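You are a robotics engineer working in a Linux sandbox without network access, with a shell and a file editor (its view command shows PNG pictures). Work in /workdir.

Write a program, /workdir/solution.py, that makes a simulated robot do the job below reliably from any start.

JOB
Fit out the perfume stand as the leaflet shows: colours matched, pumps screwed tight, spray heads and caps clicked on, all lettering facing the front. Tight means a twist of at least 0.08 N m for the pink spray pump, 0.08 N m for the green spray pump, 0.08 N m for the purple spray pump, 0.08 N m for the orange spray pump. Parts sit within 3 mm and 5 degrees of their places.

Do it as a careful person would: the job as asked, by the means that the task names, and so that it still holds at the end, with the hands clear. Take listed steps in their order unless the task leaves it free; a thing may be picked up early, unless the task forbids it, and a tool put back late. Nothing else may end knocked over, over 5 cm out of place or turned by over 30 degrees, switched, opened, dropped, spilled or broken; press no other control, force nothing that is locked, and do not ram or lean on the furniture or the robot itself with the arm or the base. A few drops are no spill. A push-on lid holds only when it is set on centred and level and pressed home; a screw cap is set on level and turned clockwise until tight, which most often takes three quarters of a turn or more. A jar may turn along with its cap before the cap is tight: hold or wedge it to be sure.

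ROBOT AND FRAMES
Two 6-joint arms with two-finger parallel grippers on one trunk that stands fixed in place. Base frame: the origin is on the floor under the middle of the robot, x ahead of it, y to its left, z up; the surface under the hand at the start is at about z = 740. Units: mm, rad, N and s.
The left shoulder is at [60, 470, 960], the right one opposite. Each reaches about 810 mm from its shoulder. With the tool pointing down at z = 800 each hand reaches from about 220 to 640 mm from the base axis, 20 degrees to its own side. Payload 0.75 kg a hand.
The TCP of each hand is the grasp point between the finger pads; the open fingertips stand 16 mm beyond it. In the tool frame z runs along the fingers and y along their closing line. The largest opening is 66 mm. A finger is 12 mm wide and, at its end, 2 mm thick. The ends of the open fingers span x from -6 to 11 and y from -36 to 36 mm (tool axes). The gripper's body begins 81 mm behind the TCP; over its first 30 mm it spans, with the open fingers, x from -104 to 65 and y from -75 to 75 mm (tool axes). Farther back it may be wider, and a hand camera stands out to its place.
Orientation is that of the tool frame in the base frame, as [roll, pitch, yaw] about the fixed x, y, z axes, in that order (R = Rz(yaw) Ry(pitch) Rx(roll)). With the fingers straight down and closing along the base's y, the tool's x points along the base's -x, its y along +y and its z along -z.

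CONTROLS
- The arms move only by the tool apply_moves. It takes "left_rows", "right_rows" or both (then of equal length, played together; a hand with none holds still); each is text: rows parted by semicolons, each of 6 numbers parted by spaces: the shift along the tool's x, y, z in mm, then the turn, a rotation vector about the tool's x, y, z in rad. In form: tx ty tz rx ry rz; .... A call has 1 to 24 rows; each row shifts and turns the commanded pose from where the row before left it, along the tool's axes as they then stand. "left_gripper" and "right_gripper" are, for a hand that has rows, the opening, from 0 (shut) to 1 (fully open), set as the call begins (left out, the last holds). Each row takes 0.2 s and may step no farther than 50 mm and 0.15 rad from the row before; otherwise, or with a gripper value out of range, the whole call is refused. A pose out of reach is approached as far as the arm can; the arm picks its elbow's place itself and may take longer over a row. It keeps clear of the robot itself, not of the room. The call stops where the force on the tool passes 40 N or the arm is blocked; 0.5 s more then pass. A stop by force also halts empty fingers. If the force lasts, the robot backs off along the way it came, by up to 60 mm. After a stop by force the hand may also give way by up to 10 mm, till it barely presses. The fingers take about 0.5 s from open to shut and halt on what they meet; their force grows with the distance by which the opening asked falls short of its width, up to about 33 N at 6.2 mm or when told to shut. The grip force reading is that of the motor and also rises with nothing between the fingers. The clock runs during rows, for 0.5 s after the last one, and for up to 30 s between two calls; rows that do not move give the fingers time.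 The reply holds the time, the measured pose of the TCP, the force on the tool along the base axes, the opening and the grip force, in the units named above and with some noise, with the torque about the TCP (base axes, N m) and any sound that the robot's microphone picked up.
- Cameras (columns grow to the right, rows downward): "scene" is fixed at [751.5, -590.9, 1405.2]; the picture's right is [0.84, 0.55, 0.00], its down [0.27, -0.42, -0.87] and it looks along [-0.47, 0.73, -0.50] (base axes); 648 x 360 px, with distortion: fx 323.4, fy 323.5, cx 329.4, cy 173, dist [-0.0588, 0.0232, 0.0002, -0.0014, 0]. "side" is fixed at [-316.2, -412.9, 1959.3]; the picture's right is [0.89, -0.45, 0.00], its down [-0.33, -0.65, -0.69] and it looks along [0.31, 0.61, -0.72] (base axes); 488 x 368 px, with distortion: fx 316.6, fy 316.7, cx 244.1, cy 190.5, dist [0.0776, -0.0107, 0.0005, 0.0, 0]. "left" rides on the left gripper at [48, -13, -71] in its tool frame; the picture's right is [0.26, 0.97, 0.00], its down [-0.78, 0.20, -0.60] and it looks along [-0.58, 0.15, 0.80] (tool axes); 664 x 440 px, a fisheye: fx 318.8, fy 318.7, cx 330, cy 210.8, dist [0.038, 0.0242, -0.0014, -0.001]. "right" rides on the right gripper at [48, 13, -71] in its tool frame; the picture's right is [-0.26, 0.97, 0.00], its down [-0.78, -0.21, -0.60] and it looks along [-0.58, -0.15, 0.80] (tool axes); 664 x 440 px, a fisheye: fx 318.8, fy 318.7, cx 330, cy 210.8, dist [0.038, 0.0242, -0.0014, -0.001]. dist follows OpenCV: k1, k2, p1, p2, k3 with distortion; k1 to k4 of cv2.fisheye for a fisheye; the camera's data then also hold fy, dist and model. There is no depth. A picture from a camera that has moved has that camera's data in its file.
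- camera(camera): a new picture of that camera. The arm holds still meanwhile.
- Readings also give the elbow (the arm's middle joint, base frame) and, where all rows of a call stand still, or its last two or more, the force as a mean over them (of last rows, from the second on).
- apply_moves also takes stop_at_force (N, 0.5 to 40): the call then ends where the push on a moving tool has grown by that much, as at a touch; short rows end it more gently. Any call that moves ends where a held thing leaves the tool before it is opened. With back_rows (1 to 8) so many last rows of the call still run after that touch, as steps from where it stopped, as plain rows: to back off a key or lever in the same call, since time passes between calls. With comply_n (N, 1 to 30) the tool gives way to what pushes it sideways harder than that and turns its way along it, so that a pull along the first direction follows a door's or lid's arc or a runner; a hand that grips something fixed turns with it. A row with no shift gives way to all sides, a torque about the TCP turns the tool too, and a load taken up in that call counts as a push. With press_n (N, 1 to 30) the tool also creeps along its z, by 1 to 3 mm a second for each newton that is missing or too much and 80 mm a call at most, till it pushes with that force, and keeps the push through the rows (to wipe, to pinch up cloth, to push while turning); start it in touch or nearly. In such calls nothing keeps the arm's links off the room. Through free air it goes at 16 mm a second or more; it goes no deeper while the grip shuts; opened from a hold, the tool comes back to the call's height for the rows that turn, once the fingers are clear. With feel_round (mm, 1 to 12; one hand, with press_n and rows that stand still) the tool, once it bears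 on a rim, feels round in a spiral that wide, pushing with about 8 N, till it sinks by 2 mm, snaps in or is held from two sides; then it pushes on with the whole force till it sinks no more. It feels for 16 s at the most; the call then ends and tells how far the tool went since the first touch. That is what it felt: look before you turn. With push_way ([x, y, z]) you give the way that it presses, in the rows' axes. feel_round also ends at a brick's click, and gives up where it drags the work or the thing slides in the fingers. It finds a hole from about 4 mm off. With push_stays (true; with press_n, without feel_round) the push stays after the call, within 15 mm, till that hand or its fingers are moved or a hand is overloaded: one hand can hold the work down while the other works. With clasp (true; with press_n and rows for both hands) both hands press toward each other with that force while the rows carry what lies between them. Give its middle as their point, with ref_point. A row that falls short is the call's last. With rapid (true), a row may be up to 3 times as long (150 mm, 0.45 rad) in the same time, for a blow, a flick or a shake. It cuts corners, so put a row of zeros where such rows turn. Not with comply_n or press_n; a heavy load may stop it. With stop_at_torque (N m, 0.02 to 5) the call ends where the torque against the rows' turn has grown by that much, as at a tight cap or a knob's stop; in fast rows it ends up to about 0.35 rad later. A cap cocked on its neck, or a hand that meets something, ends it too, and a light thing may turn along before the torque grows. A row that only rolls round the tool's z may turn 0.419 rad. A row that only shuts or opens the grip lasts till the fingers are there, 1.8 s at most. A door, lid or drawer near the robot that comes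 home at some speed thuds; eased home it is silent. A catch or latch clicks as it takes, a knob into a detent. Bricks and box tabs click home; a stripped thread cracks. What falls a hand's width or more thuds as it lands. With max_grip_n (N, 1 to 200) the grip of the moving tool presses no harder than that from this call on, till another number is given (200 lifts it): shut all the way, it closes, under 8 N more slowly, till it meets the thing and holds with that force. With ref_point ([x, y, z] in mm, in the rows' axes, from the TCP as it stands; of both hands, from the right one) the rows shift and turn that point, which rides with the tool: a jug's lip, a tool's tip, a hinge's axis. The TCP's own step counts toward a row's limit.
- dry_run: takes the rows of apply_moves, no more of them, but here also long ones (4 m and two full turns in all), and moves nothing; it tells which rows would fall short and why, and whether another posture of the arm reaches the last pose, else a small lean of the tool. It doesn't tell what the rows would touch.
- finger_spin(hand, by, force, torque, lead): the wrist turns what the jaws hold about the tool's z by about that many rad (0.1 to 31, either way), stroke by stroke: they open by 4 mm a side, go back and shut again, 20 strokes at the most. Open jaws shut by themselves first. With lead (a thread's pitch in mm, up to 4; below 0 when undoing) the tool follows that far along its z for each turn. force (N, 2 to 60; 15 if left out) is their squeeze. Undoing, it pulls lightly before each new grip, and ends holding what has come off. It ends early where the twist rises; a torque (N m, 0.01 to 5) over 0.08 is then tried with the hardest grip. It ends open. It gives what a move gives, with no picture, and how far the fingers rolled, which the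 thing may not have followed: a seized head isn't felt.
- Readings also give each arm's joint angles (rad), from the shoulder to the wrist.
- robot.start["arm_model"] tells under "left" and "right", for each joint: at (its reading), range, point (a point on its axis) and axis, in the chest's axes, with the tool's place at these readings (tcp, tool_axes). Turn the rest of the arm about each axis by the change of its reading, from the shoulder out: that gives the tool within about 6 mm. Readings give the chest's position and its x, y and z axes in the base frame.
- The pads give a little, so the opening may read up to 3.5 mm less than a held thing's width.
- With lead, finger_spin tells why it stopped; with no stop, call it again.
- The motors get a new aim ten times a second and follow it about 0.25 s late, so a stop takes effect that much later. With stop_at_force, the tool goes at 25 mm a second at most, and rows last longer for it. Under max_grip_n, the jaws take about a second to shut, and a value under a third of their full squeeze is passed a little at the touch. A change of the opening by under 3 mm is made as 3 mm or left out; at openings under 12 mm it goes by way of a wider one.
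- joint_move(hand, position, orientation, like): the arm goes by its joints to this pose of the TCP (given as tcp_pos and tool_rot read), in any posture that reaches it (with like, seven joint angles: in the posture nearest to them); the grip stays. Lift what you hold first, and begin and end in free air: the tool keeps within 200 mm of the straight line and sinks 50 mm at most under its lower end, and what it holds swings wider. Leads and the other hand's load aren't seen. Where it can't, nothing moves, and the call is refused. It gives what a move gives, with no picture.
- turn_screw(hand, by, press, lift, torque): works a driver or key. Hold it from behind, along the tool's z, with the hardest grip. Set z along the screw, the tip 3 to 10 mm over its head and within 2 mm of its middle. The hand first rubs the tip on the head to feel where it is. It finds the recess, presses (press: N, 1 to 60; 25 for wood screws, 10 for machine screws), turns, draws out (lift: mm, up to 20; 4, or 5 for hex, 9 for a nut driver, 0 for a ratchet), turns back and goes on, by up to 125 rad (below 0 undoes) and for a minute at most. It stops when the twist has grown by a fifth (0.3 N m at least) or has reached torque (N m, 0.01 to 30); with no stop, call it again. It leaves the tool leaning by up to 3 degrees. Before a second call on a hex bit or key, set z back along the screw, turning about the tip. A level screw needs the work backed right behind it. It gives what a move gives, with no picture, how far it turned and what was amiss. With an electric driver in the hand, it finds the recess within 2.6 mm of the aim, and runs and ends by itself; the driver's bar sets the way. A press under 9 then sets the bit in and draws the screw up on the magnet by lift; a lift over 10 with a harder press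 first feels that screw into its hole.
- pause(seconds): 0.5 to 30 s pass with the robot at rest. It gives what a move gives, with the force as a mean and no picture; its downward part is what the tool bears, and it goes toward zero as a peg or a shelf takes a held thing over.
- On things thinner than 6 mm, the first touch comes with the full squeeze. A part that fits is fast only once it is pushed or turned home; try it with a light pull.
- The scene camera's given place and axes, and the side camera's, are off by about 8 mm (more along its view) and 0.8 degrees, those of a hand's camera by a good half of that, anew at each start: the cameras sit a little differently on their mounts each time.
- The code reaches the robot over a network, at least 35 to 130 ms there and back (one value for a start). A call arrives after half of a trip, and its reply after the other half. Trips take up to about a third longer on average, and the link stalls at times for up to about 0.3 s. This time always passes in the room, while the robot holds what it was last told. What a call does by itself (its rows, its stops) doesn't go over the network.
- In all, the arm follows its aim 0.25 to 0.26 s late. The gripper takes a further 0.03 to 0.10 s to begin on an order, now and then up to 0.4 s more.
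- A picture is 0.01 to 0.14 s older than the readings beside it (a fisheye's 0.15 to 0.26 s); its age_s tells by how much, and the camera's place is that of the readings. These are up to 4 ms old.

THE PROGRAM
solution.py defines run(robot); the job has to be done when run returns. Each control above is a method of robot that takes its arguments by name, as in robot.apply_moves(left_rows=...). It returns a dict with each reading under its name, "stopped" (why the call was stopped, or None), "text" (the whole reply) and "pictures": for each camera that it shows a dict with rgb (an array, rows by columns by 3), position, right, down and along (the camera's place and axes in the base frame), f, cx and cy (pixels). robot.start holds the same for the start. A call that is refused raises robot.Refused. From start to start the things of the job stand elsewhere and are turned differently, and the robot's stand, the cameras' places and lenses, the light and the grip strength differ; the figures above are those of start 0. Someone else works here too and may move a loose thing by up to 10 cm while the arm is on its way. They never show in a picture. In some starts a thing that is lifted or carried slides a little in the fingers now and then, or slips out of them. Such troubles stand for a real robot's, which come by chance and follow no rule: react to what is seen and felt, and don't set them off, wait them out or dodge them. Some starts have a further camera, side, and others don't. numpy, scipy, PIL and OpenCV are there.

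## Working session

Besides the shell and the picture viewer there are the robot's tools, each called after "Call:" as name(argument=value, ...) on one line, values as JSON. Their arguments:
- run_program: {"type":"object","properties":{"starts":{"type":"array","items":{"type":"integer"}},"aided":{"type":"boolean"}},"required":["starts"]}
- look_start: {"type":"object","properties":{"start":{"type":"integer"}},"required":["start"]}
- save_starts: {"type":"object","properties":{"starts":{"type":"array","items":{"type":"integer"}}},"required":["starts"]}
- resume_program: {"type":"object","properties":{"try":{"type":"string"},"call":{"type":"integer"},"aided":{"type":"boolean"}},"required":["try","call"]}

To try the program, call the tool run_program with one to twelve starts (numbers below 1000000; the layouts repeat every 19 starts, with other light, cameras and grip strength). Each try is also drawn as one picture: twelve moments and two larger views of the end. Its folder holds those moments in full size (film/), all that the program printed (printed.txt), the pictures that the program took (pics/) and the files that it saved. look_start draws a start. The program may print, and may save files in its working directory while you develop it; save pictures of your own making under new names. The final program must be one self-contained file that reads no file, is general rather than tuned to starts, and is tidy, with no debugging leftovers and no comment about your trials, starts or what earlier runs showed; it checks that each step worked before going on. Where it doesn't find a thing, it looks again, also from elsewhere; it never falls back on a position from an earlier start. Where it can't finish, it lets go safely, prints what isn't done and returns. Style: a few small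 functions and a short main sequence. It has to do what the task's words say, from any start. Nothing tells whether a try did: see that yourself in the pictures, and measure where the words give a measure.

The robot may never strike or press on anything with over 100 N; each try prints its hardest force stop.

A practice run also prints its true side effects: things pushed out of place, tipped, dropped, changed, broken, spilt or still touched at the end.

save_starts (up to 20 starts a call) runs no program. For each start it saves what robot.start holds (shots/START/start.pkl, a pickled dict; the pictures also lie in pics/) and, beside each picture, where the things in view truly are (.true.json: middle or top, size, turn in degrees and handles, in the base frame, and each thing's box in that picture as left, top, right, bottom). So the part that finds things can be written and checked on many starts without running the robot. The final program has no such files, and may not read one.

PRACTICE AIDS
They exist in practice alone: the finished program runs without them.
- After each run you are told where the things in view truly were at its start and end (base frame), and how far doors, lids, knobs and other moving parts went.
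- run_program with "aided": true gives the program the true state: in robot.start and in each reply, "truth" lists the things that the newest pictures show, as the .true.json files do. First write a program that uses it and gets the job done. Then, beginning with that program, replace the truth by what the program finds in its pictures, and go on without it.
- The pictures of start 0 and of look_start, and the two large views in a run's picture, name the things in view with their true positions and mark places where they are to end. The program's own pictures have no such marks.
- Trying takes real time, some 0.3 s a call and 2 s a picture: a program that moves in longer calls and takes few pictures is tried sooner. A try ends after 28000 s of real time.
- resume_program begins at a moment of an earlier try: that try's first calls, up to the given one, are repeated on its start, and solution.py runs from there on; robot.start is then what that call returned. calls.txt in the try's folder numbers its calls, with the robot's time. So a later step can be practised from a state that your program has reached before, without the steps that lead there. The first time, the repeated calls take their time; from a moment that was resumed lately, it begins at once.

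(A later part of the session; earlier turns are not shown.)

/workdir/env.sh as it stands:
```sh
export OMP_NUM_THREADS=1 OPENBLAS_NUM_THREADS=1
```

Call:
run_program(starts=[380,381,382,383,384,385,386,387,388,389,390,391], aided=false)

```text
start 380: the program ran to its end; ended at 1202 s after 711 calls; force stops 0; side effects: none; picture: runs/039_start380/film.png
truly, at the start (base frame, mm): tester stand middle [395.0, 93.0, 755.0], turned 110.0 degrees; pink perfume bottle middle [543.0, 400.0, 775.0], turned -121.0 degrees; green perfume bottle middle [356.0, 369.0, 783.0], turned -77.0 degrees; purple perfume bottle middle [480.0, 330.0, 783.0], turned 9.0 degrees; orange perfume bottle middle [368.0, 310.0, 783.0], turned -134.0 degrees; name plate middle [315.0, 358.0, 760.0], turned -91.0 degrees; pink spray pump middle [490.0, -138.0, 791.0], turned -90.0 degrees; pink spray head middle [350.0, -228.0, 755.0], turned -90.0 degrees; pink perfume cap middle [415.0, -183.0, 767.0], turned -90.0 degrees; green spray pump middle [490.0, -228.0, 791.0], turned -90.0 degrees; green spray head middle [350.0, -93.0, 755.0], turned -90.0 degrees; green perfume cap middle [415.0, -138.0, 767.0], turned -90.0 degrees; purple spray pump middle [490.0, -93.0, 791.0], turned -90.0 degrees; purple spray head middle [350.0, -182.0, 755.0], turned -90.0 degrees; purple perfume cap middle [415.0, -228.0, 767.0], turned -90.0 degrees; orange spray pump middle [490.0, -183.0, 791.0], turned -90.0 degrees
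truly, at the end (base frame, mm): tester stand middle [395.0, 93.0, 755.0], turned 110.0 degrees; pink perfume bottle middle [413.0, 8.0, 785.0], turned 109.0 degrees; green perfume bottle middle [395.0, 62.0, 785.0], turned 110.0 degrees; purple perfume bottle middle [375.0, 117.0, 785.0], turned 110.0 degrees; orange perfume bottle middle [356.0, 169.0, 785.0], turned 109.0 degrees; name plate middle [422.0, 103.0, 772.0], turned 109.0 degrees; pink spray pump middle [413.0, 8.0, 798.0], turned 105.0 degrees; pink perfume cap middle [413.0, 8.0, 829.0], turned -97.0 degrees; green spray pump middle [395.0, 62.0, 798.0], turned 129.0 degrees; green perfume cap middle [395.0, 62.0, 829.0], turned -95.0 degrees; purple spray pump middle [375.0, 117.0, 798.0], turned 135.0 degrees; purple perfume cap middle [375.0, 117.0, 829.0], turned -7.0 degrees; orange spray pump middle [356.0, 169.0, 798.0], turned 167.0 degrees; orange perfume cap middle [356.0, 169.0, 829.0], turned 110.0 degrees; bottle board middle [398.0, 358.0, 748.0], turned -91.0 degrees; blue towel middle [426.0, -636.0, 745.0], its own corners [[420.0, -691.0, 748.0], [291.0, -805.0, 743.0], [533.0, -807.0, 743.0], [579.0, -509.0, 743.0]], 72% lying open
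Not done: nothing

start 381: the program ran to its end; ended at 1228 s after 868 calls; force stops 0; side effects: none; picture: runs/039_start381/film.png
truly, at the start (base frame, mm): tester stand middle [416.0, 142.0, 755.0], turned -108.0 degrees; pink perfume bottle middle [561.0, 455.0, 775.0], turned 112.0 degrees; green perfume bottle middle [415.0, 447.0, 783.0], turned -123.0 degrees; purple perfume bottle middle [453.0, 357.0, 783.0], turned -132.0 degrees; orange perfume bottle middle [346.0, 313.0, 783.0], turned -26.0 degrees; name plate middle [277.0, 388.0, 760.0], turned -95.0 degrees; pink spray pump middle [440.0, -88.0, 791.0], turned -90.0 degrees; pink spray head middle [300.0, -178.0, 755.0], turned -90.0 degrees; pink perfume cap middle [365.0, -133.0, 767.0], turned -90.0 degrees; green spray pump middle [440.0, -178.0, 791.0], turned -90.0 degrees; green spray head middle [300.0, -43.0, 755.0], turned -90.0 degrees; green perfume cap middle [365.0, -88.0, 767.0], turned -90.0 degrees; purple spray pump middle [440.0, -43.0, 791.0], turned -90.0 degrees; purple spray head middle [300.0, -132.0, 755.0], turned -90.0 degrees; purple perfume cap middle [365.0, -178.0, 767.0], turned -90.0 degrees; orange spray pump middle [440.0, -133.0, 791.0], turned -90.0 degrees
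truly, at the end (base frame, mm): tester stand middle [416.0, 142.0, 755.0], turned -108.0 degrees; pink perfume bottle middle [453.0, 219.0, 785.0], turned -109.0 degrees; green perfume bottle middle [435.0, 166.0, 785.0], turned -108.0 degrees; purple perfume bottle middle [417.0, 111.0, 785.0], turned -108.0 degrees; orange perfume bottle middle [399.0, 57.0, 785.0], turned -108.0 degrees; name plate middle [389.0, 151.0, 772.0], turned -108.0 degrees; pink spray pump middle [453.0, 219.0, 798.0], turned 76.0 degrees; pink perfume cap middle [453.0, 219.0, 829.0], turned -87.0 degrees; green spray pump middle [435.0, 166.0, 798.0], turned 158.0 degrees; green perfume cap middle [435.0, 166.0, 829.0], turned -59.0 degrees; purple spray pump middle [417.0, 111.0, 798.0], turned 97.0 degrees; purple perfume cap middle [417.0, 111.0, 829.0], turned -46.0 degrees; orange spray pump middle [399.0, 57.0, 798.0], turned 103.0 degrees; orange perfume cap middle [399.0, 57.0, 829.0], turned -83.0 degrees; blue towel middle [376.0, -586.0, 745.0], its own corners [[370.0, -641.0, 748.0], [241.0, -755.0, 743.0], [483.0, -757.0, 743.0], [529.0, -459.0, 743.0]], 72% lying open; bottle board middle [360.0, 381.0, 748.0], turned -95.0 degrees
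the purple cap does not go into its seat
Not done: nothing

start 382: the program ran to its end; ended at 1538 s after 974 calls; force stops 0; side effects: none; picture: runs/039_start382/film.png
truly, at the start (base frame, mm): tester stand middle [498.0, 53.0, 755.0], turned 85.0 degrees; pink perfume bottle middle [642.0, 319.0, 775.0], turned -38.0 degrees; green perfume bottle middle [379.0, 408.0, 756.0], turned 121.0 degrees; purple perfume bottle middle [544.0, 229.0, 783.0], turned -68.0 degrees; orange perfume bottle middle [447.0, 219.0, 783.0], turned -4.0 degrees; name plate middle [361.0, 269.0, 760.0], turned -89.0 degrees; pink spray pump middle [540.0, -187.0, 791.0], turned -90.0 degrees; pink spray head middle [400.0, -277.0, 755.0], turned -90.0 degrees; pink perfume cap middle [465.0, -232.0, 767.0], turned -90.0 degrees; green spray pump middle [540.0, -277.0, 791.0], turned -90.0 degrees; green spray head middle [400.0, -142.0, 755.0], turned -90.0 degrees; green perfume cap middle [465.0, -187.0, 767.0], turned -90.0 degrees; purple spray pump middle [540.0, -142.0, 791.0], turned -90.0 degrees; purple spray head middle [400.0, -232.0, 755.0], turned -90.0 degrees; purple perfume cap middle [481.0, -294.0, 761.0], turned 149.0 degrees; orange spray pump middle [540.0, -232.0, 791.0], turned -90.0 degrees
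truly, at the end (base frame, mm): tester stand middle [498.0, 52.0, 755.0], turned 85.0 degrees; pink perfume bottle middle [480.0, -32.0, 785.0], turned 85.0 degrees; green perfume bottle middle [484.0, 25.0, 785.0], turned 85.0 degrees; purple perfume bottle middle [489.0, 82.0, 785.0], turned 85.0 degrees; orange perfume bottle middle [494.0, 139.0, 785.0], turned 85.0 degrees; name plate middle [527.0, 49.0, 772.0], turned 85.0 degrees; pink spray pump middle [480.0, -32.0, 798.0], turned 102.0 degrees; pink spray head middle [480.0, -32.0, 835.0], turned -25.0 degrees; pink perfume cap middle [480.0, -32.0, 829.0], turned -82.0 degrees; green spray pump middle [484.0, 25.0, 798.0], turned 162.0 degrees; green spray head middle [484.0, 25.0, 835.0], turned 33.0 degrees; green perfume cap middle [484.0, 25.0, 829.0], turned -106.0 degrees; purple spray pump middle [489.0, 82.0, 798.0], turned 123.0 degrees; purple spray head middle [489.0, 82.0, 835.0], turned -96.0 degrees; purple perfume cap middle [489.0, 82.0, 829.0], turned -69.0 degrees; orange spray pump middle [494.0, 139.0, 798.0], turned -179.0 degrees
the right hand did not get to its place
the right arm was stopped in row 2 (right hand): the held thing left the tool; the commanded pose is now the measured one
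the right arm was stopped in row 16 (right hand): the held thing left the tool; the commanded pose is now the measured one
things are not as they seemed
Not done: nothing

start 383: the program ran to its end; ended at 1095 s after 679 calls; force stops 0; side effects: none; picture: runs/039_start383/film.png
truly, at the start (base frame, mm): tester stand middle [323.0, -9.0, 755.0], turned -113.0 degrees; pink perfume bottle middle [481.0, 287.0, 775.0], turned 153.0 degrees; green perfume bottle middle [269.0, 273.0, 783.0], turned 46.0 degrees; purple perfume bottle middle [394.0, 189.0, 783.0], turned -95.0 degrees; orange perfume bottle middle [248.0, 102.0, 756.0], turned -22.0 degrees; name plate middle [235.0, 231.0, 760.0], turned -86.0 degrees; pink spray pump middle [390.0, -238.0, 791.0], turned -90.0 degrees; pink spray head middle [249.0, -346.0, 755.0], turned -115.0 degrees; pink perfume cap middle [315.0, -283.0, 767.0], turned -90.0 degrees; green spray pump middle [390.0, -328.0, 791.0], turned -90.0 degrees; green spray head middle [250.0, -193.0, 755.0], turned -90.0 degrees; green perfume cap middle [315.0, -238.0, 767.0], turned -90.0 degrees; purple spray pump middle [390.0, -193.0, 791.0], turned -90.0 degrees; purple spray head middle [250.0, -283.0, 755.0], turned -90.0 degrees; purple perfume cap middle [315.0, -328.0, 767.0], turned -90.0 degrees; orange spray pump middle [390.0, -283.0, 791.0], turned -90.0 degrees
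truly, at the end (base frame, mm): tester stand middle [323.0, -9.0, 755.0], turned -113.0 degrees; pink perfume bottle middle [368.0, 65.0, 785.0], turned -113.0 degrees; green perfume bottle middle [344.0, 13.0, 785.0], turned -113.0 degrees; purple perfume bottle middle [322.0, -40.0, 785.0], turned -114.0 degrees; orange perfume bottle middle [299.0, -92.0, 785.0], turned -114.0 degrees; name plate middle [297.0, 2.0, 772.0], turned -114.0 degrees; pink spray pump middle [368.0, 65.0, 798.0], turned 115.0 degrees; pink perfume cap middle [368.0, 65.0, 829.0], turned -125.0 degrees; green spray pump middle [344.0, 13.0, 798.0], turned 125.0 degrees; green perfume cap middle [344.0, 13.0, 829.0], turned -77.0 degrees; purple spray pump middle [322.0, -40.0, 798.0], turned 111.0 degrees; purple perfume cap middle [322.0, -40.0, 829.0], turned -40.0 degrees; orange spray pump middle [299.0, -92.0, 798.0], turned 127.0 degrees; orange perfume cap middle [299.0, -92.0, 829.0], turned -79.0 degrees; blue towel middle [326.0, -736.0, 745.0], its own corners [[320.0, -791.0, 748.0], [191.0, -905.0, 743.0], [433.0, -907.0, 743.0], [479.0, -609.0, 743.0]], 72% lying open; pump board middle [318.0, -261.0, 771.0], turned -90.0 degrees
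Not done: nothing

start 384: the program ran to its end; ended at 1093 s after 682 calls; force stops 0; side effects: none; picture: runs/039_start384/film.png
truly, at the start (base frame, mm): tester stand middle [320.0, -74.0, 755.0], turned -90.0 degrees; pink perfume bottle middle [411.0, 70.0, 775.0], turned -166.0 degrees; green perfume bottle middle [344.0, 259.0, 783.0], turned 49.0 degrees; purple perfume bottle middle [397.0, 147.0, 783.0], turned -95.0 degrees; orange perfume bottle middle [298.0, 179.0, 783.0], turned -176.0 degrees; name plate middle [216.0, 220.0, 760.0], turned -98.0 degrees; pink spray pump middle [375.0, -290.0, 791.0], turned -93.0 degrees; pink spray head middle [231.0, -373.0, 755.0], turned -93.0 degrees; pink perfume cap middle [298.0, -331.0, 767.0], turned -93.0 degrees; green spray pump middle [371.0, -380.0, 791.0], turned -93.0 degrees; green spray head middle [237.0, -238.0, 755.0], turned -93.0 degrees; green perfume cap middle [300.0, -286.0, 767.0], turned -93.0 degrees; purple spray pump middle [377.0, -245.0, 791.0], turned -93.0 degrees; purple spray head middle [233.0, -328.0, 755.0], turned -93.0 degrees; purple perfume cap middle [296.0, -376.0, 767.0], turned -93.0 degrees; orange spray pump middle [373.0, -335.0, 791.0], turned -93.0 degrees
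truly, at the end (base frame, mm): tester stand middle [320.0, -74.0, 755.0], turned -90.0 degrees; pink perfume bottle middle [330.0, 11.0, 785.0], turned -91.0 degrees; green perfume bottle middle [330.0, -46.0, 785.0], turned -90.0 degrees; purple perfume bottle middle [331.0, -103.0, 785.0], turned -91.0 degrees; orange perfume bottle middle [331.0, -160.0, 785.0], turned -90.0 degrees; name plate middle [291.0, -75.0, 772.0], turned -90.0 degrees; pink spray pump middle [330.0, 11.0, 798.0], turned 117.0 degrees; pink perfume cap middle [330.0, 11.0, 829.0], turned -82.0 degrees; green perfume cap middle [330.0, -46.0, 829.0], turned -65.0 degrees; purple spray pump middle [331.0, -103.0, 798.0], turned 119.0 degrees; purple perfume cap middle [331.0, -103.0, 829.0], turned -48.0 degrees; orange spray pump middle [331.0, -160.0, 798.0], turned 117.0 degrees; orange perfume cap middle [331.0, -160.0, 829.0], turned -97.0 degrees; pump board middle [300.0, -310.0, 771.0], turned -93.0 degrees; blue towel middle [326.0, -786.0, 745.0], its own corners [[320.0, -841.0, 748.0], [191.0, -955.0, 743.0], [433.0, -957.0, 743.0], [479.0, -659.0, 743.0]], 72% lying open; bottle board middle [298.0, 209.0, 748.0], turned -98.0 degrees
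Not done: nothing

start 385: the program ran to its end; ended at 1417 s after 850 calls; force stops 1, the hardest at 40 N; side effects: none; picture: runs/039_start385/film.png
truly, at the start (base frame, mm): tester stand middle [367.0, 44.0, 755.0], turned -95.0 degrees; pink perfume bottle middle [490.0, 370.0, 756.0], turned 100.0 degrees; green perfume bottle middle [280.0, 343.0, 783.0], turned -80.0 degrees; purple perfume bottle middle [425.0, 235.0, 783.0], turned 143.0 degrees; orange perfume bottle middle [278.0, 187.0, 756.0], turned -24.0 degrees; name plate middle [236.0, 309.0, 760.0], turned -91.0 degrees; pink spray pump middle [384.0, -175.0, 791.0], turned -88.0 degrees; pink spray head middle [236.0, -276.0, 755.0], turned -38.0 degrees; pink perfume cap middle [310.0, -222.0, 767.0], turned -88.0 degrees; green spray pump middle [387.0, -265.0, 791.0], turned -88.0 degrees; green spray head middle [243.0, -134.0, 755.0], turned -88.0 degrees; green perfume cap middle [309.0, -177.0, 767.0], turned -88.0 degrees; purple spray pump middle [383.0, -130.0, 791.0], turned -88.0 degrees; purple spray head middle [245.0, -224.0, 755.0], turned -88.0 degrees; purple perfume cap middle [312.0, -267.0, 767.0], turned -88.0 degrees; orange spray pump middle [385.0, -220.0, 791.0], turned -88.0 degrees
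truly, at the end (base frame, mm): tester stand middle [367.0, 44.0, 755.0], turned -95.0 degrees; pink perfume bottle middle [385.0, 128.0, 785.0], turned -94.0 degrees; green perfume bottle middle [380.0, 72.0, 785.0], turned -95.0 degrees; purple perfume bottle middle [375.0, 14.0, 785.0], turned -95.0 degrees; orange perfume bottle middle [371.0, -42.0, 785.0], turned -96.0 degrees; name plate middle [338.0, 47.0, 772.0], turned -95.0 degrees; pink spray pump middle [385.0, 128.0, 798.0], turned 65.0 degrees; pink perfume cap middle [385.0, 128.0, 829.0], turned -125.0 degrees; green spray pump middle [380.0, 72.0, 798.0], turned 76.0 degrees; green perfume cap middle [380.0, 72.0, 829.0], turned -129.0 degrees; purple spray pump middle [375.0, 14.0, 798.0], turned 90.0 degrees; purple perfume cap middle [375.0, 14.0, 829.0], turned -123.0 degrees; orange spray pump middle [371.0, -42.0, 798.0], turned 103.0 degrees; orange perfume cap middle [371.0, -42.0, 829.0], turned -81.0 degrees; blue towel middle [326.0, -686.0, 745.0], its own corners [[320.0, -741.0, 748.0], [191.0, -855.0, 743.0], [433.0, -857.0, 743.0], [479.0, -559.0, 743.0]], 72% lying open; bottle board middle [319.0, 310.0, 748.0], turned -91.0 degrees
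the right arm was stopped in row 6 (right hand): the force on the tool passed its limit at 40 N (the readings are from after the stop); the commanded pose is now the measured one
the purple cap is not where it was
Not done: nothing

start 386: the program ran to its end; ended at 1208 s after 737 calls; force stops 0; side effects: none; picture: runs/039_start386/film.png
truly, at the start (base frame, mm): tester stand middle [353.0, -57.0, 755.0], turned -86.0 degrees; pink perfume bottle middle [504.0, 207.0, 775.0], turned 107.0 degrees; green perfume bottle middle [297.0, 248.0, 783.0], turned 85.0 degrees; purple perfume bottle middle [484.0, 93.0, 756.0], turned 29.0 degrees; orange perfume bottle middle [335.0, 158.0, 783.0], turned -88.0 degrees; name plate middle [260.0, 181.0, 760.0], turned -81.0 degrees; pink spray pump middle [429.0, -287.0, 791.0], turned -93.0 degrees; pink spray head middle [284.0, -368.0, 755.0], turned -93.0 degrees; pink perfume cap middle [351.0, -327.0, 767.0], turned -93.0 degrees; green spray pump middle [423.0, -376.0, 791.0], turned -93.0 degrees; green spray head middle [291.0, -234.0, 755.0], turned -93.0 degrees; green perfume cap middle [354.0, -282.0, 767.0], turned -93.0 degrees; purple spray pump middle [431.0, -242.0, 791.0], turned -93.0 degrees; purple spray head middle [286.0, -324.0, 755.0], turned -93.0 degrees; purple perfume cap middle [331.0, -386.0, 761.0], turned -176.0 degrees; orange spray pump middle [426.0, -332.0, 791.0], turned -93.0 degrees
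truly, at the end (base frame, mm): tester stand middle [353.0, -57.0, 755.0], turned -86.0 degrees; pink perfume bottle middle [358.0, 29.0, 785.0], turned -86.0 degrees; green perfume bottle middle [361.0, -28.0, 785.0], turned -86.0 degrees; purple perfume bottle middle [365.0, -85.0, 785.0], turned -87.0 degrees; orange perfume bottle middle [369.0, -141.0, 785.0], turned -87.0 degrees; name plate middle [324.0, -59.0, 772.0], turned -86.0 degrees; pink spray pump middle [358.0, 29.0, 798.0], turned 118.0 degrees; pink perfume cap middle [358.0, 29.0, 829.0], turned -66.0 degrees; green spray pump middle [361.0, -28.0, 798.0], turned 135.0 degrees; green perfume cap middle [361.0, -28.0, 829.0], turned -72.0 degrees; purple spray pump middle [365.0, -85.0, 798.0], turned 99.0 degrees; purple perfume cap middle [365.0, -85.0, 829.0], turned -133.0 degrees; orange spray pump middle [369.0, -141.0, 798.0], turned 104.0 degrees; orange perfume cap middle [369.0, -141.0, 829.0], turned 20.0 degrees; pump board middle [353.0, -304.0, 771.0], turned -94.0 degrees; blue towel middle [376.0, -786.0, 745.0], its own corners [[370.0, -841.0, 748.0], [241.0, -955.0, 743.0], [483.0, -957.0, 743.0], [529.0, -659.0, 743.0]], 72% lying open
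Not done: nothing

start 387: the program ran to its end; ended at 1254 s after 779 calls; force stops 0; side effects: none; picture: runs/039_start387/film.png
truly, at the start (base frame, mm): tester stand middle [413.0, 46.0, 755.0], turned -83.0 degrees; pink perfume bottle middle [519.0, 353.0, 783.0], turned 125.0 degrees; green perfume bottle middle [465.0, 271.0, 783.0], turned -88.0 degrees; purple perfume bottle middle [582.0, 318.0, 756.0], turned -136.0 degrees; orange perfume bottle middle [394.0, 267.0, 783.0], turned -74.0 degrees; name plate middle [335.0, 290.0, 760.0], turned -90.0 degrees; pink spray pump middle [488.0, -182.0, 791.0], turned -90.0 degrees; pink spray head middle [348.0, -271.0, 755.0], turned -90.0 degrees; pink perfume cap middle [413.0, -227.0, 767.0], turned -90.0 degrees; green spray pump middle [488.0, -272.0, 791.0], turned -90.0 degrees; green spray head middle [349.0, -136.0, 755.0], turned -90.0 degrees; green perfume cap middle [413.0, -182.0, 767.0], turned -90.0 degrees; purple spray pump middle [489.0, -137.0, 791.0], turned -90.0 degrees; purple spray head middle [348.0, -226.0, 755.0], turned -90.0 degrees; purple perfume cap middle [413.0, -272.0, 767.0], turned -90.0 degrees; orange spray pump middle [488.0, -227.0, 791.0], turned -90.0 degrees
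truly, at the end (base frame, mm): tester stand middle [413.0, 46.0, 755.0], turned -83.0 degrees; pink perfume bottle middle [413.0, 133.0, 785.0], turned -83.0 degrees; green perfume bottle middle [420.0, 75.0, 785.0], turned -83.0 degrees; purple perfume bottle middle [427.0, 18.0, 785.0], turned -83.0 degrees; orange perfume bottle middle [434.0, -38.0, 785.0], turned -84.0 degrees; name plate middle [384.0, 43.0, 772.0], turned -83.0 degrees; pink spray pump middle [413.0, 133.0, 798.0], turned 166.0 degrees; pink spray head middle [413.0, 133.0, 835.0], turned -11.0 degrees; pink perfume cap middle [413.0, 133.0, 829.0], turned -126.0 degrees; green spray pump middle [420.0, 75.0, 798.0], turned 156.0 degrees; green perfume cap middle [420.0, 75.0, 829.0], turned -115.0 degrees; purple spray pump middle [427.0, 18.0, 798.0], turned 98.0 degrees; purple spray head middle [427.0, 18.0, 835.0], turned -148.0 degrees; purple perfume cap middle [427.0, 18.0, 829.0], turned -116.0 degrees; orange spray pump middle [434.0, -38.0, 798.0], turned 106.0 degrees; orange spray head middle [434.0, -38.0, 835.0], turned -93.0 degrees
things are not as they seemed
the right hand finds no free way
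Not done: nothing

start 388: the program ran to its end; ended at 1308 s after 819 calls; force stops 0; side effects: none; picture: runs/039_start388/film.png
truly, at the start (base frame, mm): tester stand middle [427.0, 81.0, 755.0], turned -74.0 degrees; pink perfume bottle middle [608.0, 402.0, 775.0], turned -72.0 degrees; green perfume bottle middle [404.0, 400.0, 783.0], turned -104.0 degrees; purple perfume bottle middle [509.0, 216.0, 756.0], turned 94.0 degrees; orange perfume bottle middle [404.0, 266.0, 783.0], turned 111.0 degrees; name plate middle [331.0, 339.0, 760.0], turned -89.0 degrees; pink spray pump middle [490.0, -138.0, 791.0], turned -90.0 degrees; pink spray head middle [366.0, -238.0, 755.0], turned 59.0 degrees; pink perfume cap middle [415.0, -183.0, 767.0], turned -90.0 degrees; green spray pump middle [490.0, -228.0, 791.0], turned -90.0 degrees; green spray head middle [350.0, -93.0, 755.0], turned -90.0 degrees; green perfume cap middle [415.0, -138.0, 767.0], turned -90.0 degrees; purple spray pump middle [490.0, -93.0, 791.0], turned -90.0 degrees; purple spray head middle [350.0, -183.0, 755.0], turned -90.0 degrees; purple perfume cap middle [415.0, -228.0, 767.0], turned -90.0 degrees; orange spray pump middle [490.0, -183.0, 791.0], turned -90.0 degrees
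truly, at the end (base frame, mm): tester stand middle [427.0, 81.0, 755.0], turned -74.0 degrees; pink perfume bottle middle [413.0, 166.0, 785.0], turned -75.0 degrees; green perfume bottle middle [430.0, 112.0, 785.0], turned -74.0 degrees; purple perfume bottle middle [445.0, 57.0, 785.0], turned -74.0 degrees; orange perfume bottle middle [461.0, 2.0, 785.0], turned -74.0 degrees; name plate middle [398.0, 74.0, 772.0], turned -74.0 degrees; pink spray pump middle [413.0, 166.0, 798.0], turned 165.0 degrees; pink perfume cap middle [413.0, 166.0, 829.0], turned -100.0 degrees; green spray pump middle [430.0, 112.0, 798.0], turned 165.0 degrees; green perfume cap middle [430.0, 112.0, 829.0], turned -109.0 degrees; purple spray pump middle [445.0, 57.0, 798.0], turned 96.0 degrees; purple perfume cap middle [445.0, 57.0, 829.0], turned -8.0 degrees; orange spray pump middle [461.0, 2.0, 798.0], turned 112.0 degrees; orange perfume cap middle [461.0, 2.0, 829.0], turned -96.0 degrees; bottle board middle [414.0, 341.0, 748.0], turned -89.0 degrees; blue towel middle [426.0, -636.0, 745.0], its own corners [[420.0, -691.0, 748.0], [291.0, -805.0, 743.0], [533.0, -807.0, 743.0], [579.0, -509.0, 743.0]], 72% lying open
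things are not as they seemed
the right hand did not get to its place
the purple cap is not where it was
the orange cap is not where it was
Not done: nothing

start 389: the program ran to its end; ended at 1321 s after 822 calls; force stops 0; side effects: none; picture: runs/039_start389/film.png
truly, at the start (base frame, mm): tester stand middle [475.0, 56.0, 755.0], turned -98.0 degrees; pink perfume bottle middle [639.0, 304.0, 775.0], turned 159.0 degrees; green perfume bottle middle [422.0, 346.0, 783.0], turned 11.0 degrees; purple perfume bottle middle [602.0, 219.0, 756.0], turned 49.0 degrees; orange perfume bottle middle [429.0, 279.0, 783.0], turned -107.0 degrees; name plate middle [366.0, 326.0, 760.0], turned -100.0 degrees; pink spray pump middle [483.0, -172.0, 761.0], turned -142.0 degrees; pink spray head middle [394.0, -261.0, 755.0], turned -160.0 degrees; pink perfume cap middle [444.0, -214.0, 767.0], turned -92.0 degrees; green spray pump middle [518.0, -261.0, 791.0], turned -92.0 degrees; green spray head middle [382.0, -122.0, 755.0], turned -92.0 degrees; green perfume cap middle [446.0, -169.0, 767.0], turned -92.0 degrees; purple spray pump middle [522.0, -126.0, 791.0], turned -92.0 degrees; purple spray head middle [379.0, -212.0, 755.0], turned -92.0 degrees; purple perfume cap middle [443.0, -259.0, 767.0], turned -92.0 degrees; orange spray pump middle [519.0, -216.0, 791.0], turned -92.0 degrees
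truly, at the end (base frame, mm): tester stand middle [475.0, 56.0, 755.0], turned -98.0 degrees; pink perfume bottle middle [498.0, 138.0, 785.0], turned -98.0 degrees; green perfume bottle middle [490.0, 82.0, 785.0], turned -98.0 degrees; purple perfume bottle middle [481.0, 25.0, 785.0], turned -99.0 degrees; orange perfume bottle middle [473.0, -31.0, 785.0], turned -98.0 degrees; name plate middle [446.0, 59.0, 772.0], turned -98.0 degrees; pink spray pump middle [498.0, 138.0, 798.0], turned -46.0 degrees; pink perfume cap middle [498.0, 138.0, 829.0], turned -48.0 degrees; green spray pump middle [490.0, 82.0, 798.0], turned 152.0 degrees; green perfume cap middle [490.0, 82.0, 829.0], turned -115.0 degrees; purple spray pump middle [481.0, 25.0, 798.0], turned 106.0 degrees; purple perfume cap middle [481.0, 25.0, 829.0], turned -18.0 degrees; orange spray pump middle [473.0, -31.0, 798.0], turned 106.0 degrees; orange perfume cap middle [473.0, -31.0, 829.0], turned -91.0 degrees; bottle board middle [448.0, 312.0, 748.0], turned -100.0 degrees; blue towel middle [476.0, -686.0, 745.0], its own corners [[470.0, -741.0, 748.0], [341.0, -855.0, 743.0], [583.0, -857.0, 743.0], [629.0, -559.0, 743.0]], 72% lying open
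Not done: nothing

start 390: the program ran to its end; ended at 1222 s after 790 calls; force stops 0; side effects: none; picture: runs/039_start390/film.png
truly, at the start (base frame, mm): tester stand middle [316.0, 55.0, 755.0], turned -140.0 degrees; pink perfume bottle middle [401.0, 330.0, 783.0], turned 121.0 degrees; green perfume bottle middle [291.0, 401.0, 756.0], turned 167.0 degrees; purple perfume bottle middle [445.0, 247.0, 756.0], turned -89.0 degrees; orange perfume bottle middle [243.0, 300.0, 783.0], turned 79.0 degrees; name plate middle [209.0, 286.0, 760.0], turned -92.0 degrees; pink spray pump middle [390.0, -188.0, 791.0], turned -90.0 degrees; pink spray head middle [250.0, -278.0, 755.0], turned -90.0 degrees; pink perfume cap middle [315.0, -233.0, 767.0], turned -90.0 degrees; green spray pump middle [390.0, -278.0, 791.0], turned -90.0 degrees; green spray head middle [250.0, -143.0, 755.0], turned -90.0 degrees; green perfume cap middle [315.0, -188.0, 767.0], turned -90.0 degrees; purple spray pump middle [356.0, -112.0, 753.0], turned 156.0 degrees; purple spray head middle [250.0, -233.0, 755.0], turned -90.0 degrees; purple perfume cap middle [315.0, -278.0, 767.0], turned -90.0 degrees; orange spray pump middle [390.0, -233.0, 791.0], turned -90.0 degrees
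truly, at the end (base frame, mm): tester stand middle [316.0, 55.0, 755.0], turned -140.0 degrees; pink perfume bottle middle [388.0, 101.0, 785.0], turned -139.0 degrees; green perfume bottle middle [344.0, 65.0, 785.0], turned -140.0 degrees; purple perfume bottle middle [301.0, 28.0, 785.0], turned -141.0 degrees; orange perfume bottle middle [258.0, -9.0, 785.0], turned -141.0 degrees; name plate middle [297.0, 76.0, 772.0], turned -140.0 degrees; pink spray pump middle [388.0, 101.0, 798.0], turned 146.0 degrees; pink perfume cap middle [388.0, 101.0, 829.0], turned -128.0 degrees; green spray pump middle [344.0, 65.0, 798.0], turned 115.0 degrees; green perfume cap middle [344.0, 65.0, 829.0], turned -16.0 degrees; purple spray pump middle [301.0, 28.0, 798.0], turned 33.0 degrees; purple perfume cap middle [301.0, 28.0, 829.0], turned -53.0 degrees; orange perfume cap middle [258.0, -9.0, 829.0], turned -20.0 degrees; blue towel middle [326.0, -686.0, 745.0], its own corners [[320.0, -741.0, 748.0], [191.0, -855.0, 743.0], [433.0, -857.0, 743.0], [479.0, -559.0, 743.0]], 72% lying open; bottle board middle [294.0, 283.0, 748.0], turned -92.0 degrees; pump board middle [317.0, -211.0, 771.0], turned -90.0 degrees
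things are not as they seemed
Not done: nothing

start 391: the program ran to its end; ended at 1306 s after 786 calls; force stops 0; side effects: none; picture: runs/039_start391/film.png
truly, at the start (base frame, mm): tester stand middle [452.0, 92.0, 755.0], turned 102.0 degrees; pink perfume bottle middle [643.0, 391.0, 775.0], turned 45.0 degrees; green perfume bottle middle [376.0, 419.0, 783.0], turned -176.0 degrees; purple perfume bottle middle [491.0, 254.0, 756.0], turned -153.0 degrees; orange perfume bottle middle [383.0, 301.0, 783.0], turned -142.0 degrees; name plate middle [313.0, 327.0, 760.0], turned -74.0 degrees; pink spray pump middle [474.0, -141.0, 791.0], turned -91.0 degrees; pink spray head middle [333.0, -229.0, 755.0], turned -91.0 degrees; pink perfume cap middle [398.0, -185.0, 767.0], turned -91.0 degrees; green spray pump middle [473.0, -231.0, 791.0], turned -91.0 degrees; green spray head middle [335.0, -94.0, 755.0], turned -91.0 degrees; green perfume cap middle [399.0, -140.0, 767.0], turned -91.0 degrees; purple spray pump middle [447.0, -92.0, 763.0], turned -113.0 degrees; purple spray head middle [333.0, -184.0, 755.0], turned -91.0 degrees; purple perfume cap middle [398.0, -230.0, 767.0], turned -91.0 degrees; orange spray pump middle [473.0, -186.0, 791.0], turned -91.0 degrees
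truly, at the end (base frame, mm): tester stand middle [446.0, 89.0, 755.0], turned 106.0 degrees; pink perfume bottle middle [459.0, 4.0, 785.0], turned 104.0 degrees; green perfume bottle middle [443.0, 59.0, 785.0], turned 105.0 degrees; purple perfume bottle middle [428.0, 114.0, 785.0], turned 106.0 degrees; orange perfume bottle middle [413.0, 168.0, 785.0], turned 105.0 degrees; name plate middle [475.0, 97.0, 772.0], turned 106.0 degrees; pink spray pump middle [459.0, 4.0, 798.0], turned 92.0 degrees; pink perfume cap middle [459.0, 4.0, 829.0], turned -126.0 degrees; green spray pump middle [443.0, 59.0, 798.0], turned 74.0 degrees; green perfume cap middle [443.0, 59.0, 829.0], turned -116.0 degrees; purple spray pump middle [428.0, 114.0, 798.0], turned -38.0 degrees; purple perfume cap middle [428.0, 114.0, 829.0], turned -137.0 degrees; orange spray pump middle [413.0, 168.0, 798.0], turned 178.0 degrees; orange perfume cap middle [413.0, 168.0, 829.0], turned -103.0 degrees; bottle board middle [395.0, 351.0, 748.0], turned -73.0 degrees; blue towel middle [426.0, -636.0, 745.0], its own corners [[420.0, -691.0, 748.0], [291.0, -805.0, 743.0], [533.0, -807.0, 743.0], [579.0, -509.0, 743.0]], 72% lying open
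the left arm was stopped in row 6 (left hand): the held thing left the tool; the commanded pose is now the measured one
Not done: nothing
```

```bash
cd /workdir && . ./env.sh && timeout 100 python ends.py 039; ls runs/039_start382 runs/039_start382/film; cat ends.py
```

```text
runs/039_start382:
calls.txt
film
film.png
pics
printed.txt
solution.py

runs/039_start382/film:
00_0s.png
01_34s.png
02_85s.png
03_162s.png
04_265s.png
05_373s.png
06_567s.png
07_774s.png
08_955s.png
09_1118s.png
10_1377s.png
11_1538s.png
import sys,glob,cv2,numpy as np
ims=[]
for d in sorted(glob.glob(f'runs/{sys.argv[1]}_start*')):
    f=sorted(glob.glob(d+'/pics/*.png'),key=lambda p:int(p.split('/')[-1].split('_')[0]))[-1]
    im=cv2.resize(cv2.rotate(cv2.imread(f),cv2.ROTATE_180),(498,330));cv2.putText(im,d[-3:],(5,20),0,.7,(0,0,255),2);ims.append(im)
while len(ims)%4: ims.append(ims[0]*0)
cv2.imwrite('v/ends.png',np.vstack([np.hstack(ims[k:k+4]) for k in range(0,len(ims),4)]))
```

View /workdir/runs/039_start382/film.png

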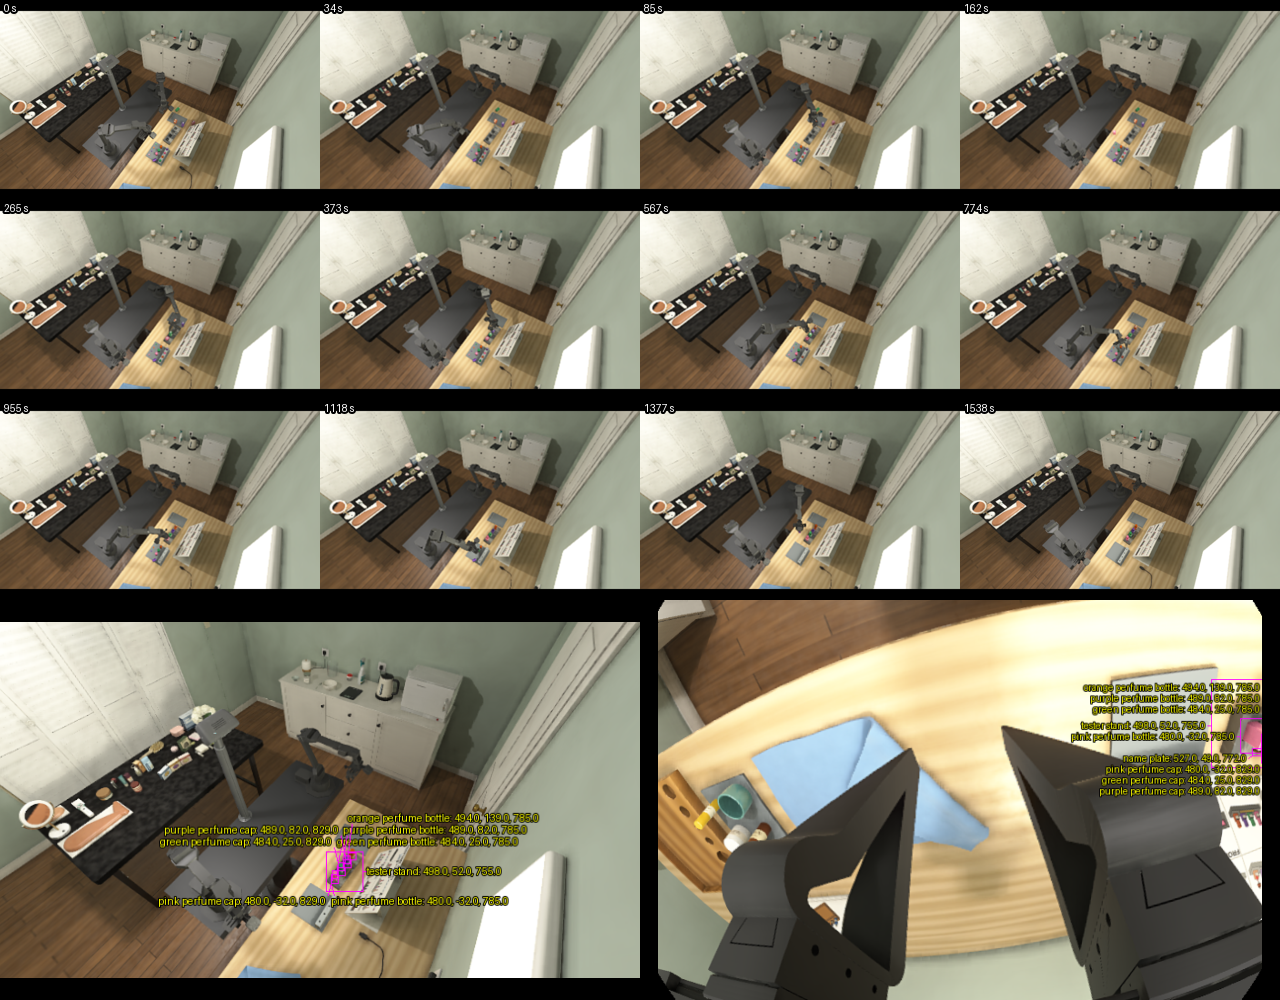

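View /workdir/runs/039_start387/film.png

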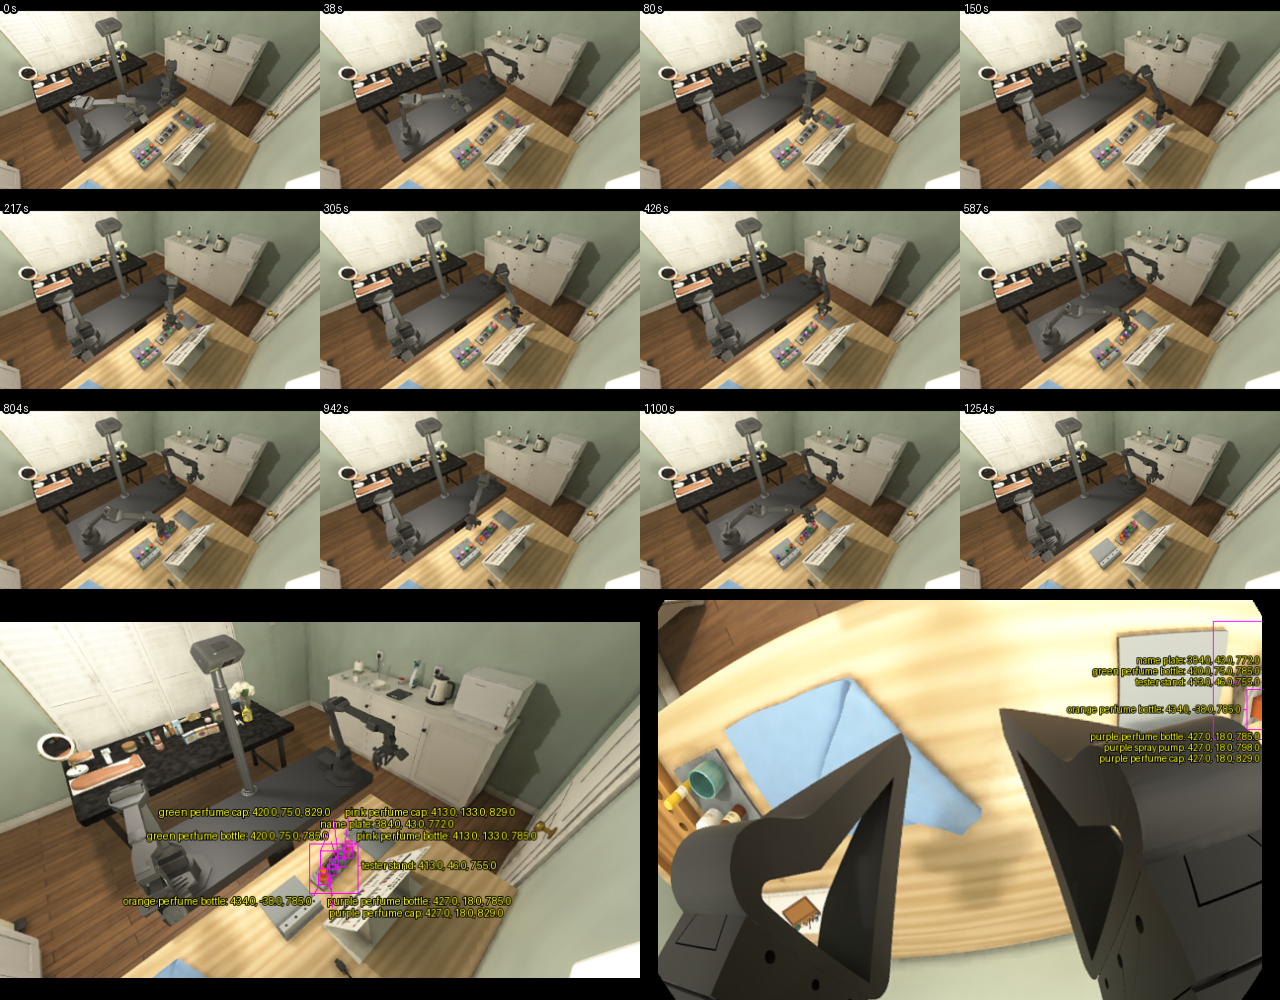

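View /workdir/v/ends.png

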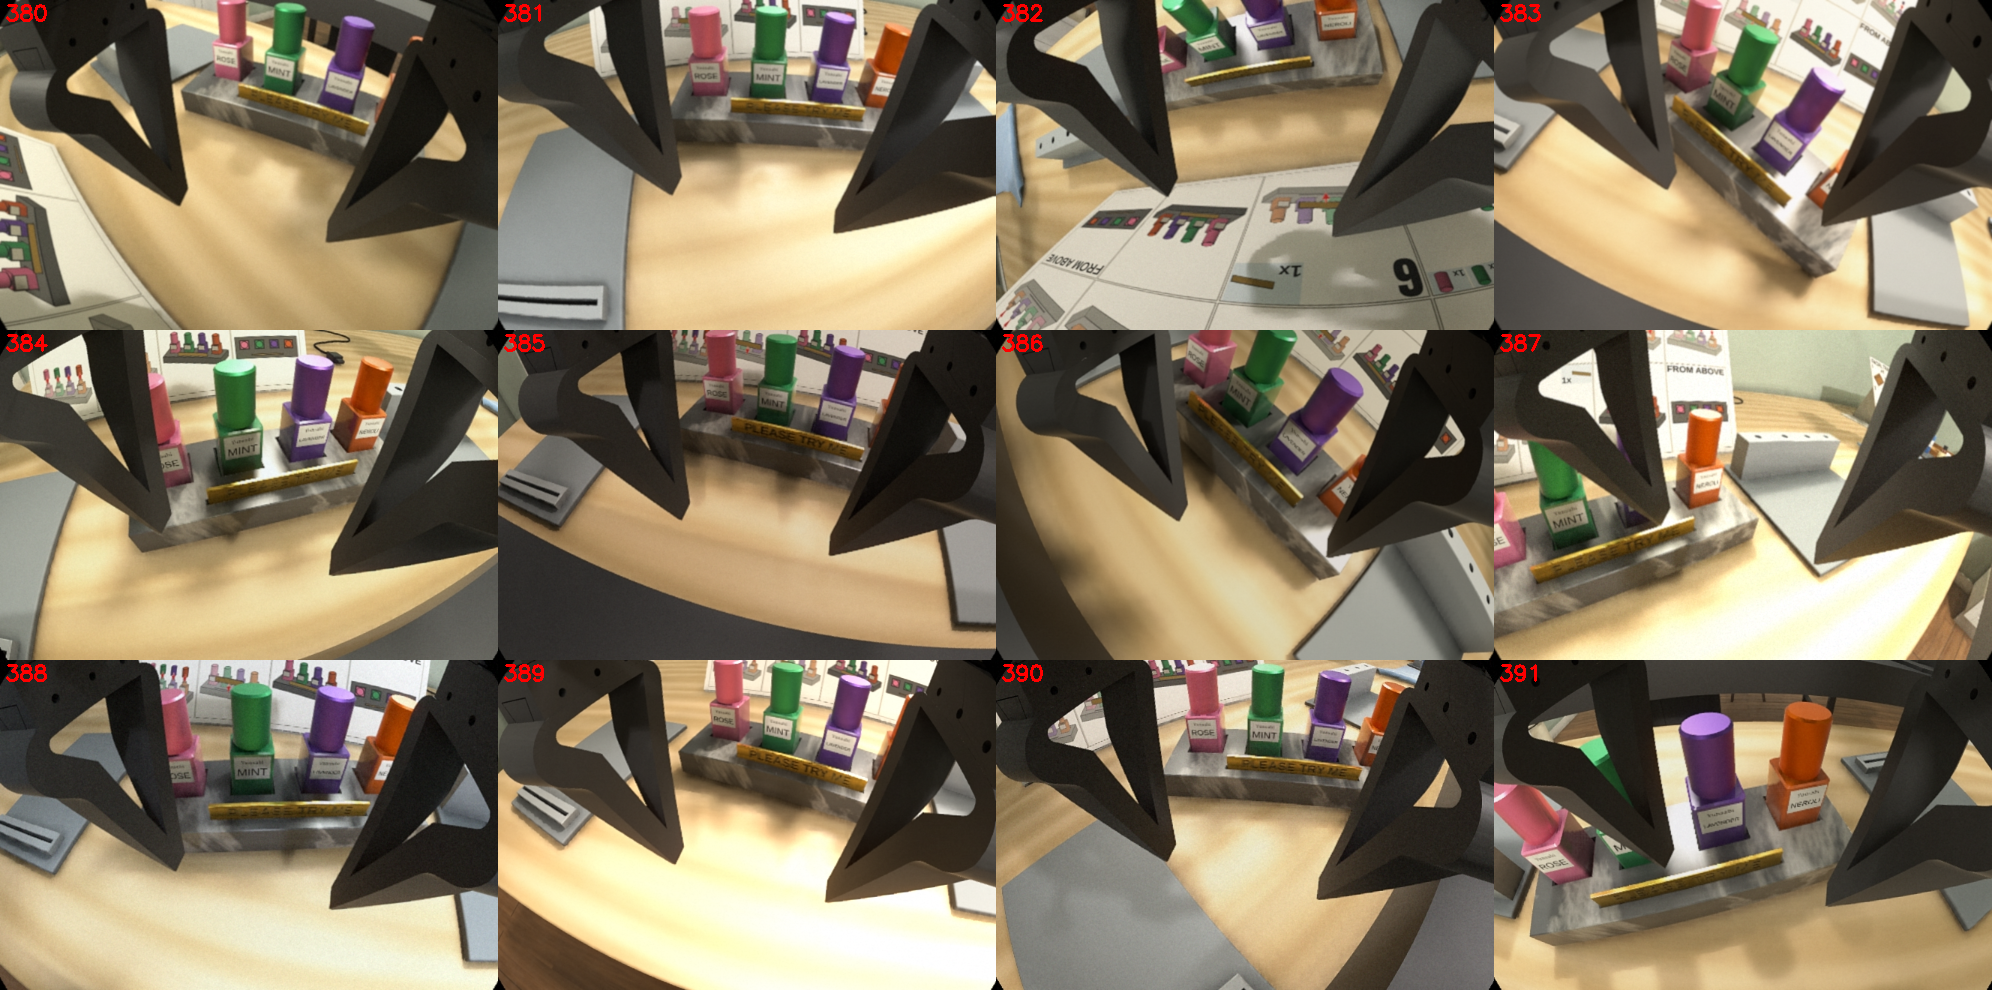

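```bash
cd /workdir && for s in 380 381 382 383 384 385 386 387 388 389 390 391; do echo -n "$s: "; grep -c -i snap runs/039_start$s/calls.txt; done; head -c 1500 runs/039_start385/calls.txt; echo; grep -n -i "stopped\|passed its limit\|left the tool" runs/039_start38[25]/calls.txt runs/039_start391/calls.txt | cut -c1-300
```

```text
380: 0
381: 0
382: 0
383: 0
384: 0
385: 0
386: 0
387: 0
388: 0
389: 0
390: 0
391: 0
1 3.2 s apply_moves
2 7.9 s apply_moves
3 8.1 s camera
4 10.7 s apply_moves
5 10.9 s camera
6 13.5 s apply_moves
7 13.7 s camera
8 15.9 s apply_moves
9 16.1 s camera
10 19.2 s apply_moves
11 19.3 s camera
12 21.4 s apply_moves
13 21.5 s camera
14 25.6 s apply_moves
15 28.5 s apply_moves
16 28.6 s camera
17 31.3 s apply_moves
18 31.4 s camera
19 33.9 s apply_moves
20 34.0 s camera
21 36.3 s apply_moves
22 36.5 s camera
23 39.5 s apply_moves
24 39.7 s camera
25 41.8 s apply_moves
26 41.9 s camera
27 48.0 s apply_moves
28 48.1 s camera
29 51.2 s apply_moves
30 51.3 s camera
31 53.8 s apply_moves
32 53.9 s camera
33 57.4 s apply_moves
34 57.6 s camera
35 61.0 s apply_moves
36 61.3 s camera
37 64.6 s apply_moves
38 64.8 s camera
39 68.0 s apply_moves
40 68.2 s camera
41 70.7 s apply_moves
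42 70.8 s camera
43 76.7 s apply_moves
44 81.2 s apply_moves
45 81.3 s camera
46 84.4 s apply_moves
47 84.5 s camera
48 87.0 s apply_moves
49 87.1 s camera
50 91.2 s apply_moves
51 91.3 s camera
52 95.0 s apply_moves
53 95.2 s camera
54 98.5 s apply_moves
55 98.6 s camera
56 102.5 s apply_moves
57 102.6 s camera
58 105.1 s apply_moves
59 105.2 s camera
60 139.7 s apply_moves
61 139.8 s camera
62 147.6 s apply_moves
63 147.7 s camera
64 149.4 s apply_moves
65 149.5 s camera
66 152.5 s apply_moves
67 153.4 s apply_moves
68 154.6 s apply_moves
69 155.9 s apply_moves
70 157.9 s apply_moves
71 159.2 s apply_moves
72 164.7 s apply_moves
73 166.9 s apply_moves
74 167.1 s camera
75 168.0 s apply_moves
76
```

```bash
cd /workdir && cat sheet.py; for s in 382 385 388 391; do echo == $s; cat runs/039_start$s/printed.txt; ls runs/039_start$s/pics | wc -l; done; ls runs/039_start382/pics | sort -n | tail -20 | tr '\n' ' '; ls runs/039_start385/
```

```text
import sys,glob,cv2,numpy as np
d,a,b=sys.argv[1],int(sys.argv[2]),int(sys.argv[3]);n=int(sys.argv[4]) if len(sys.argv)>4 else 6
fs=sorted(glob.glob(f'runs/{d}/pics/*.png'),key=lambda p:int(p.split('/')[-1].split('_')[0]))
fs=[f for f in fs if not f.split('/')[-1].startswith('000')]
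ims=[];W=1992//n
for i,f in list(enumerate(fs))[a:b]:
    im=cv2.resize(cv2.rotate(cv2.imread(f),cv2.ROTATE_180),(W,W*440//664),interpolation=cv2.INTER_AREA);cv2.putText(im,'%d %s'%(i,f.split('/')[-1][:-4]),(5,16),0,.5,(0,0,255),2);ims.append(im)
while len(ims)%n: ims.append(ims[0]*0)
cv2.imwrite('v/sheet.png',np.vstack([np.hstack(ims[k:k+n]) for k in range(0,len(ims),n)]))
== 382
the right hand did not get to its place
the right arm was stopped in row 2 (right hand): the held thing left the tool; the commanded pose is now the measured one
the right arm was stopped in row 16 (right hand): the held thing left the tool; the commanded pose is now the measured one
things are not as they seemed
Not done: nothing
394
== 385
the right arm was stopped in row 6 (right hand): the force on the tool passed its limit at 40 N (the readings are from after the stop); the commanded pose is now the measured one
the purple cap is not where it was
Not done: nothing
356
== 388
things are not as they seemed
the right hand did not get to its place
the purple cap is not where it was
the orange cap is not where it was
Not done: nothing
344
== 391
the left arm was stopped in row 6 (left hand): the held thing left the tool; the commanded pose is now the measured one
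Not done: nothing
322
982_left.json 982_left.png 984_left.json 984_left.png 986_left.json 986_left.png 999_left.json 999_left.png 1001_left.json 1001_left.png 1003_left.json 1003_left.png 1012_left.json 1012_left.png 1014_left.json 1014_left.png 1016_left.json 1016_left.png 1033_left.json 1033_left.png calls.txt
film
film.png
pics
printed.txt
solution.py
```

```bash
cd /workdir && . ./env.sh && python sheet.py 039_start382 169 193 6 && cp v/sheet.png v/s382.png && python sheet.py 039_start385 126 162 6 && cp v/sheet.png v/s385.png && python sheet.py 039_start388 126 162 6 && cp v/sheet.png v/s388.png
```

```text
(no output)
```

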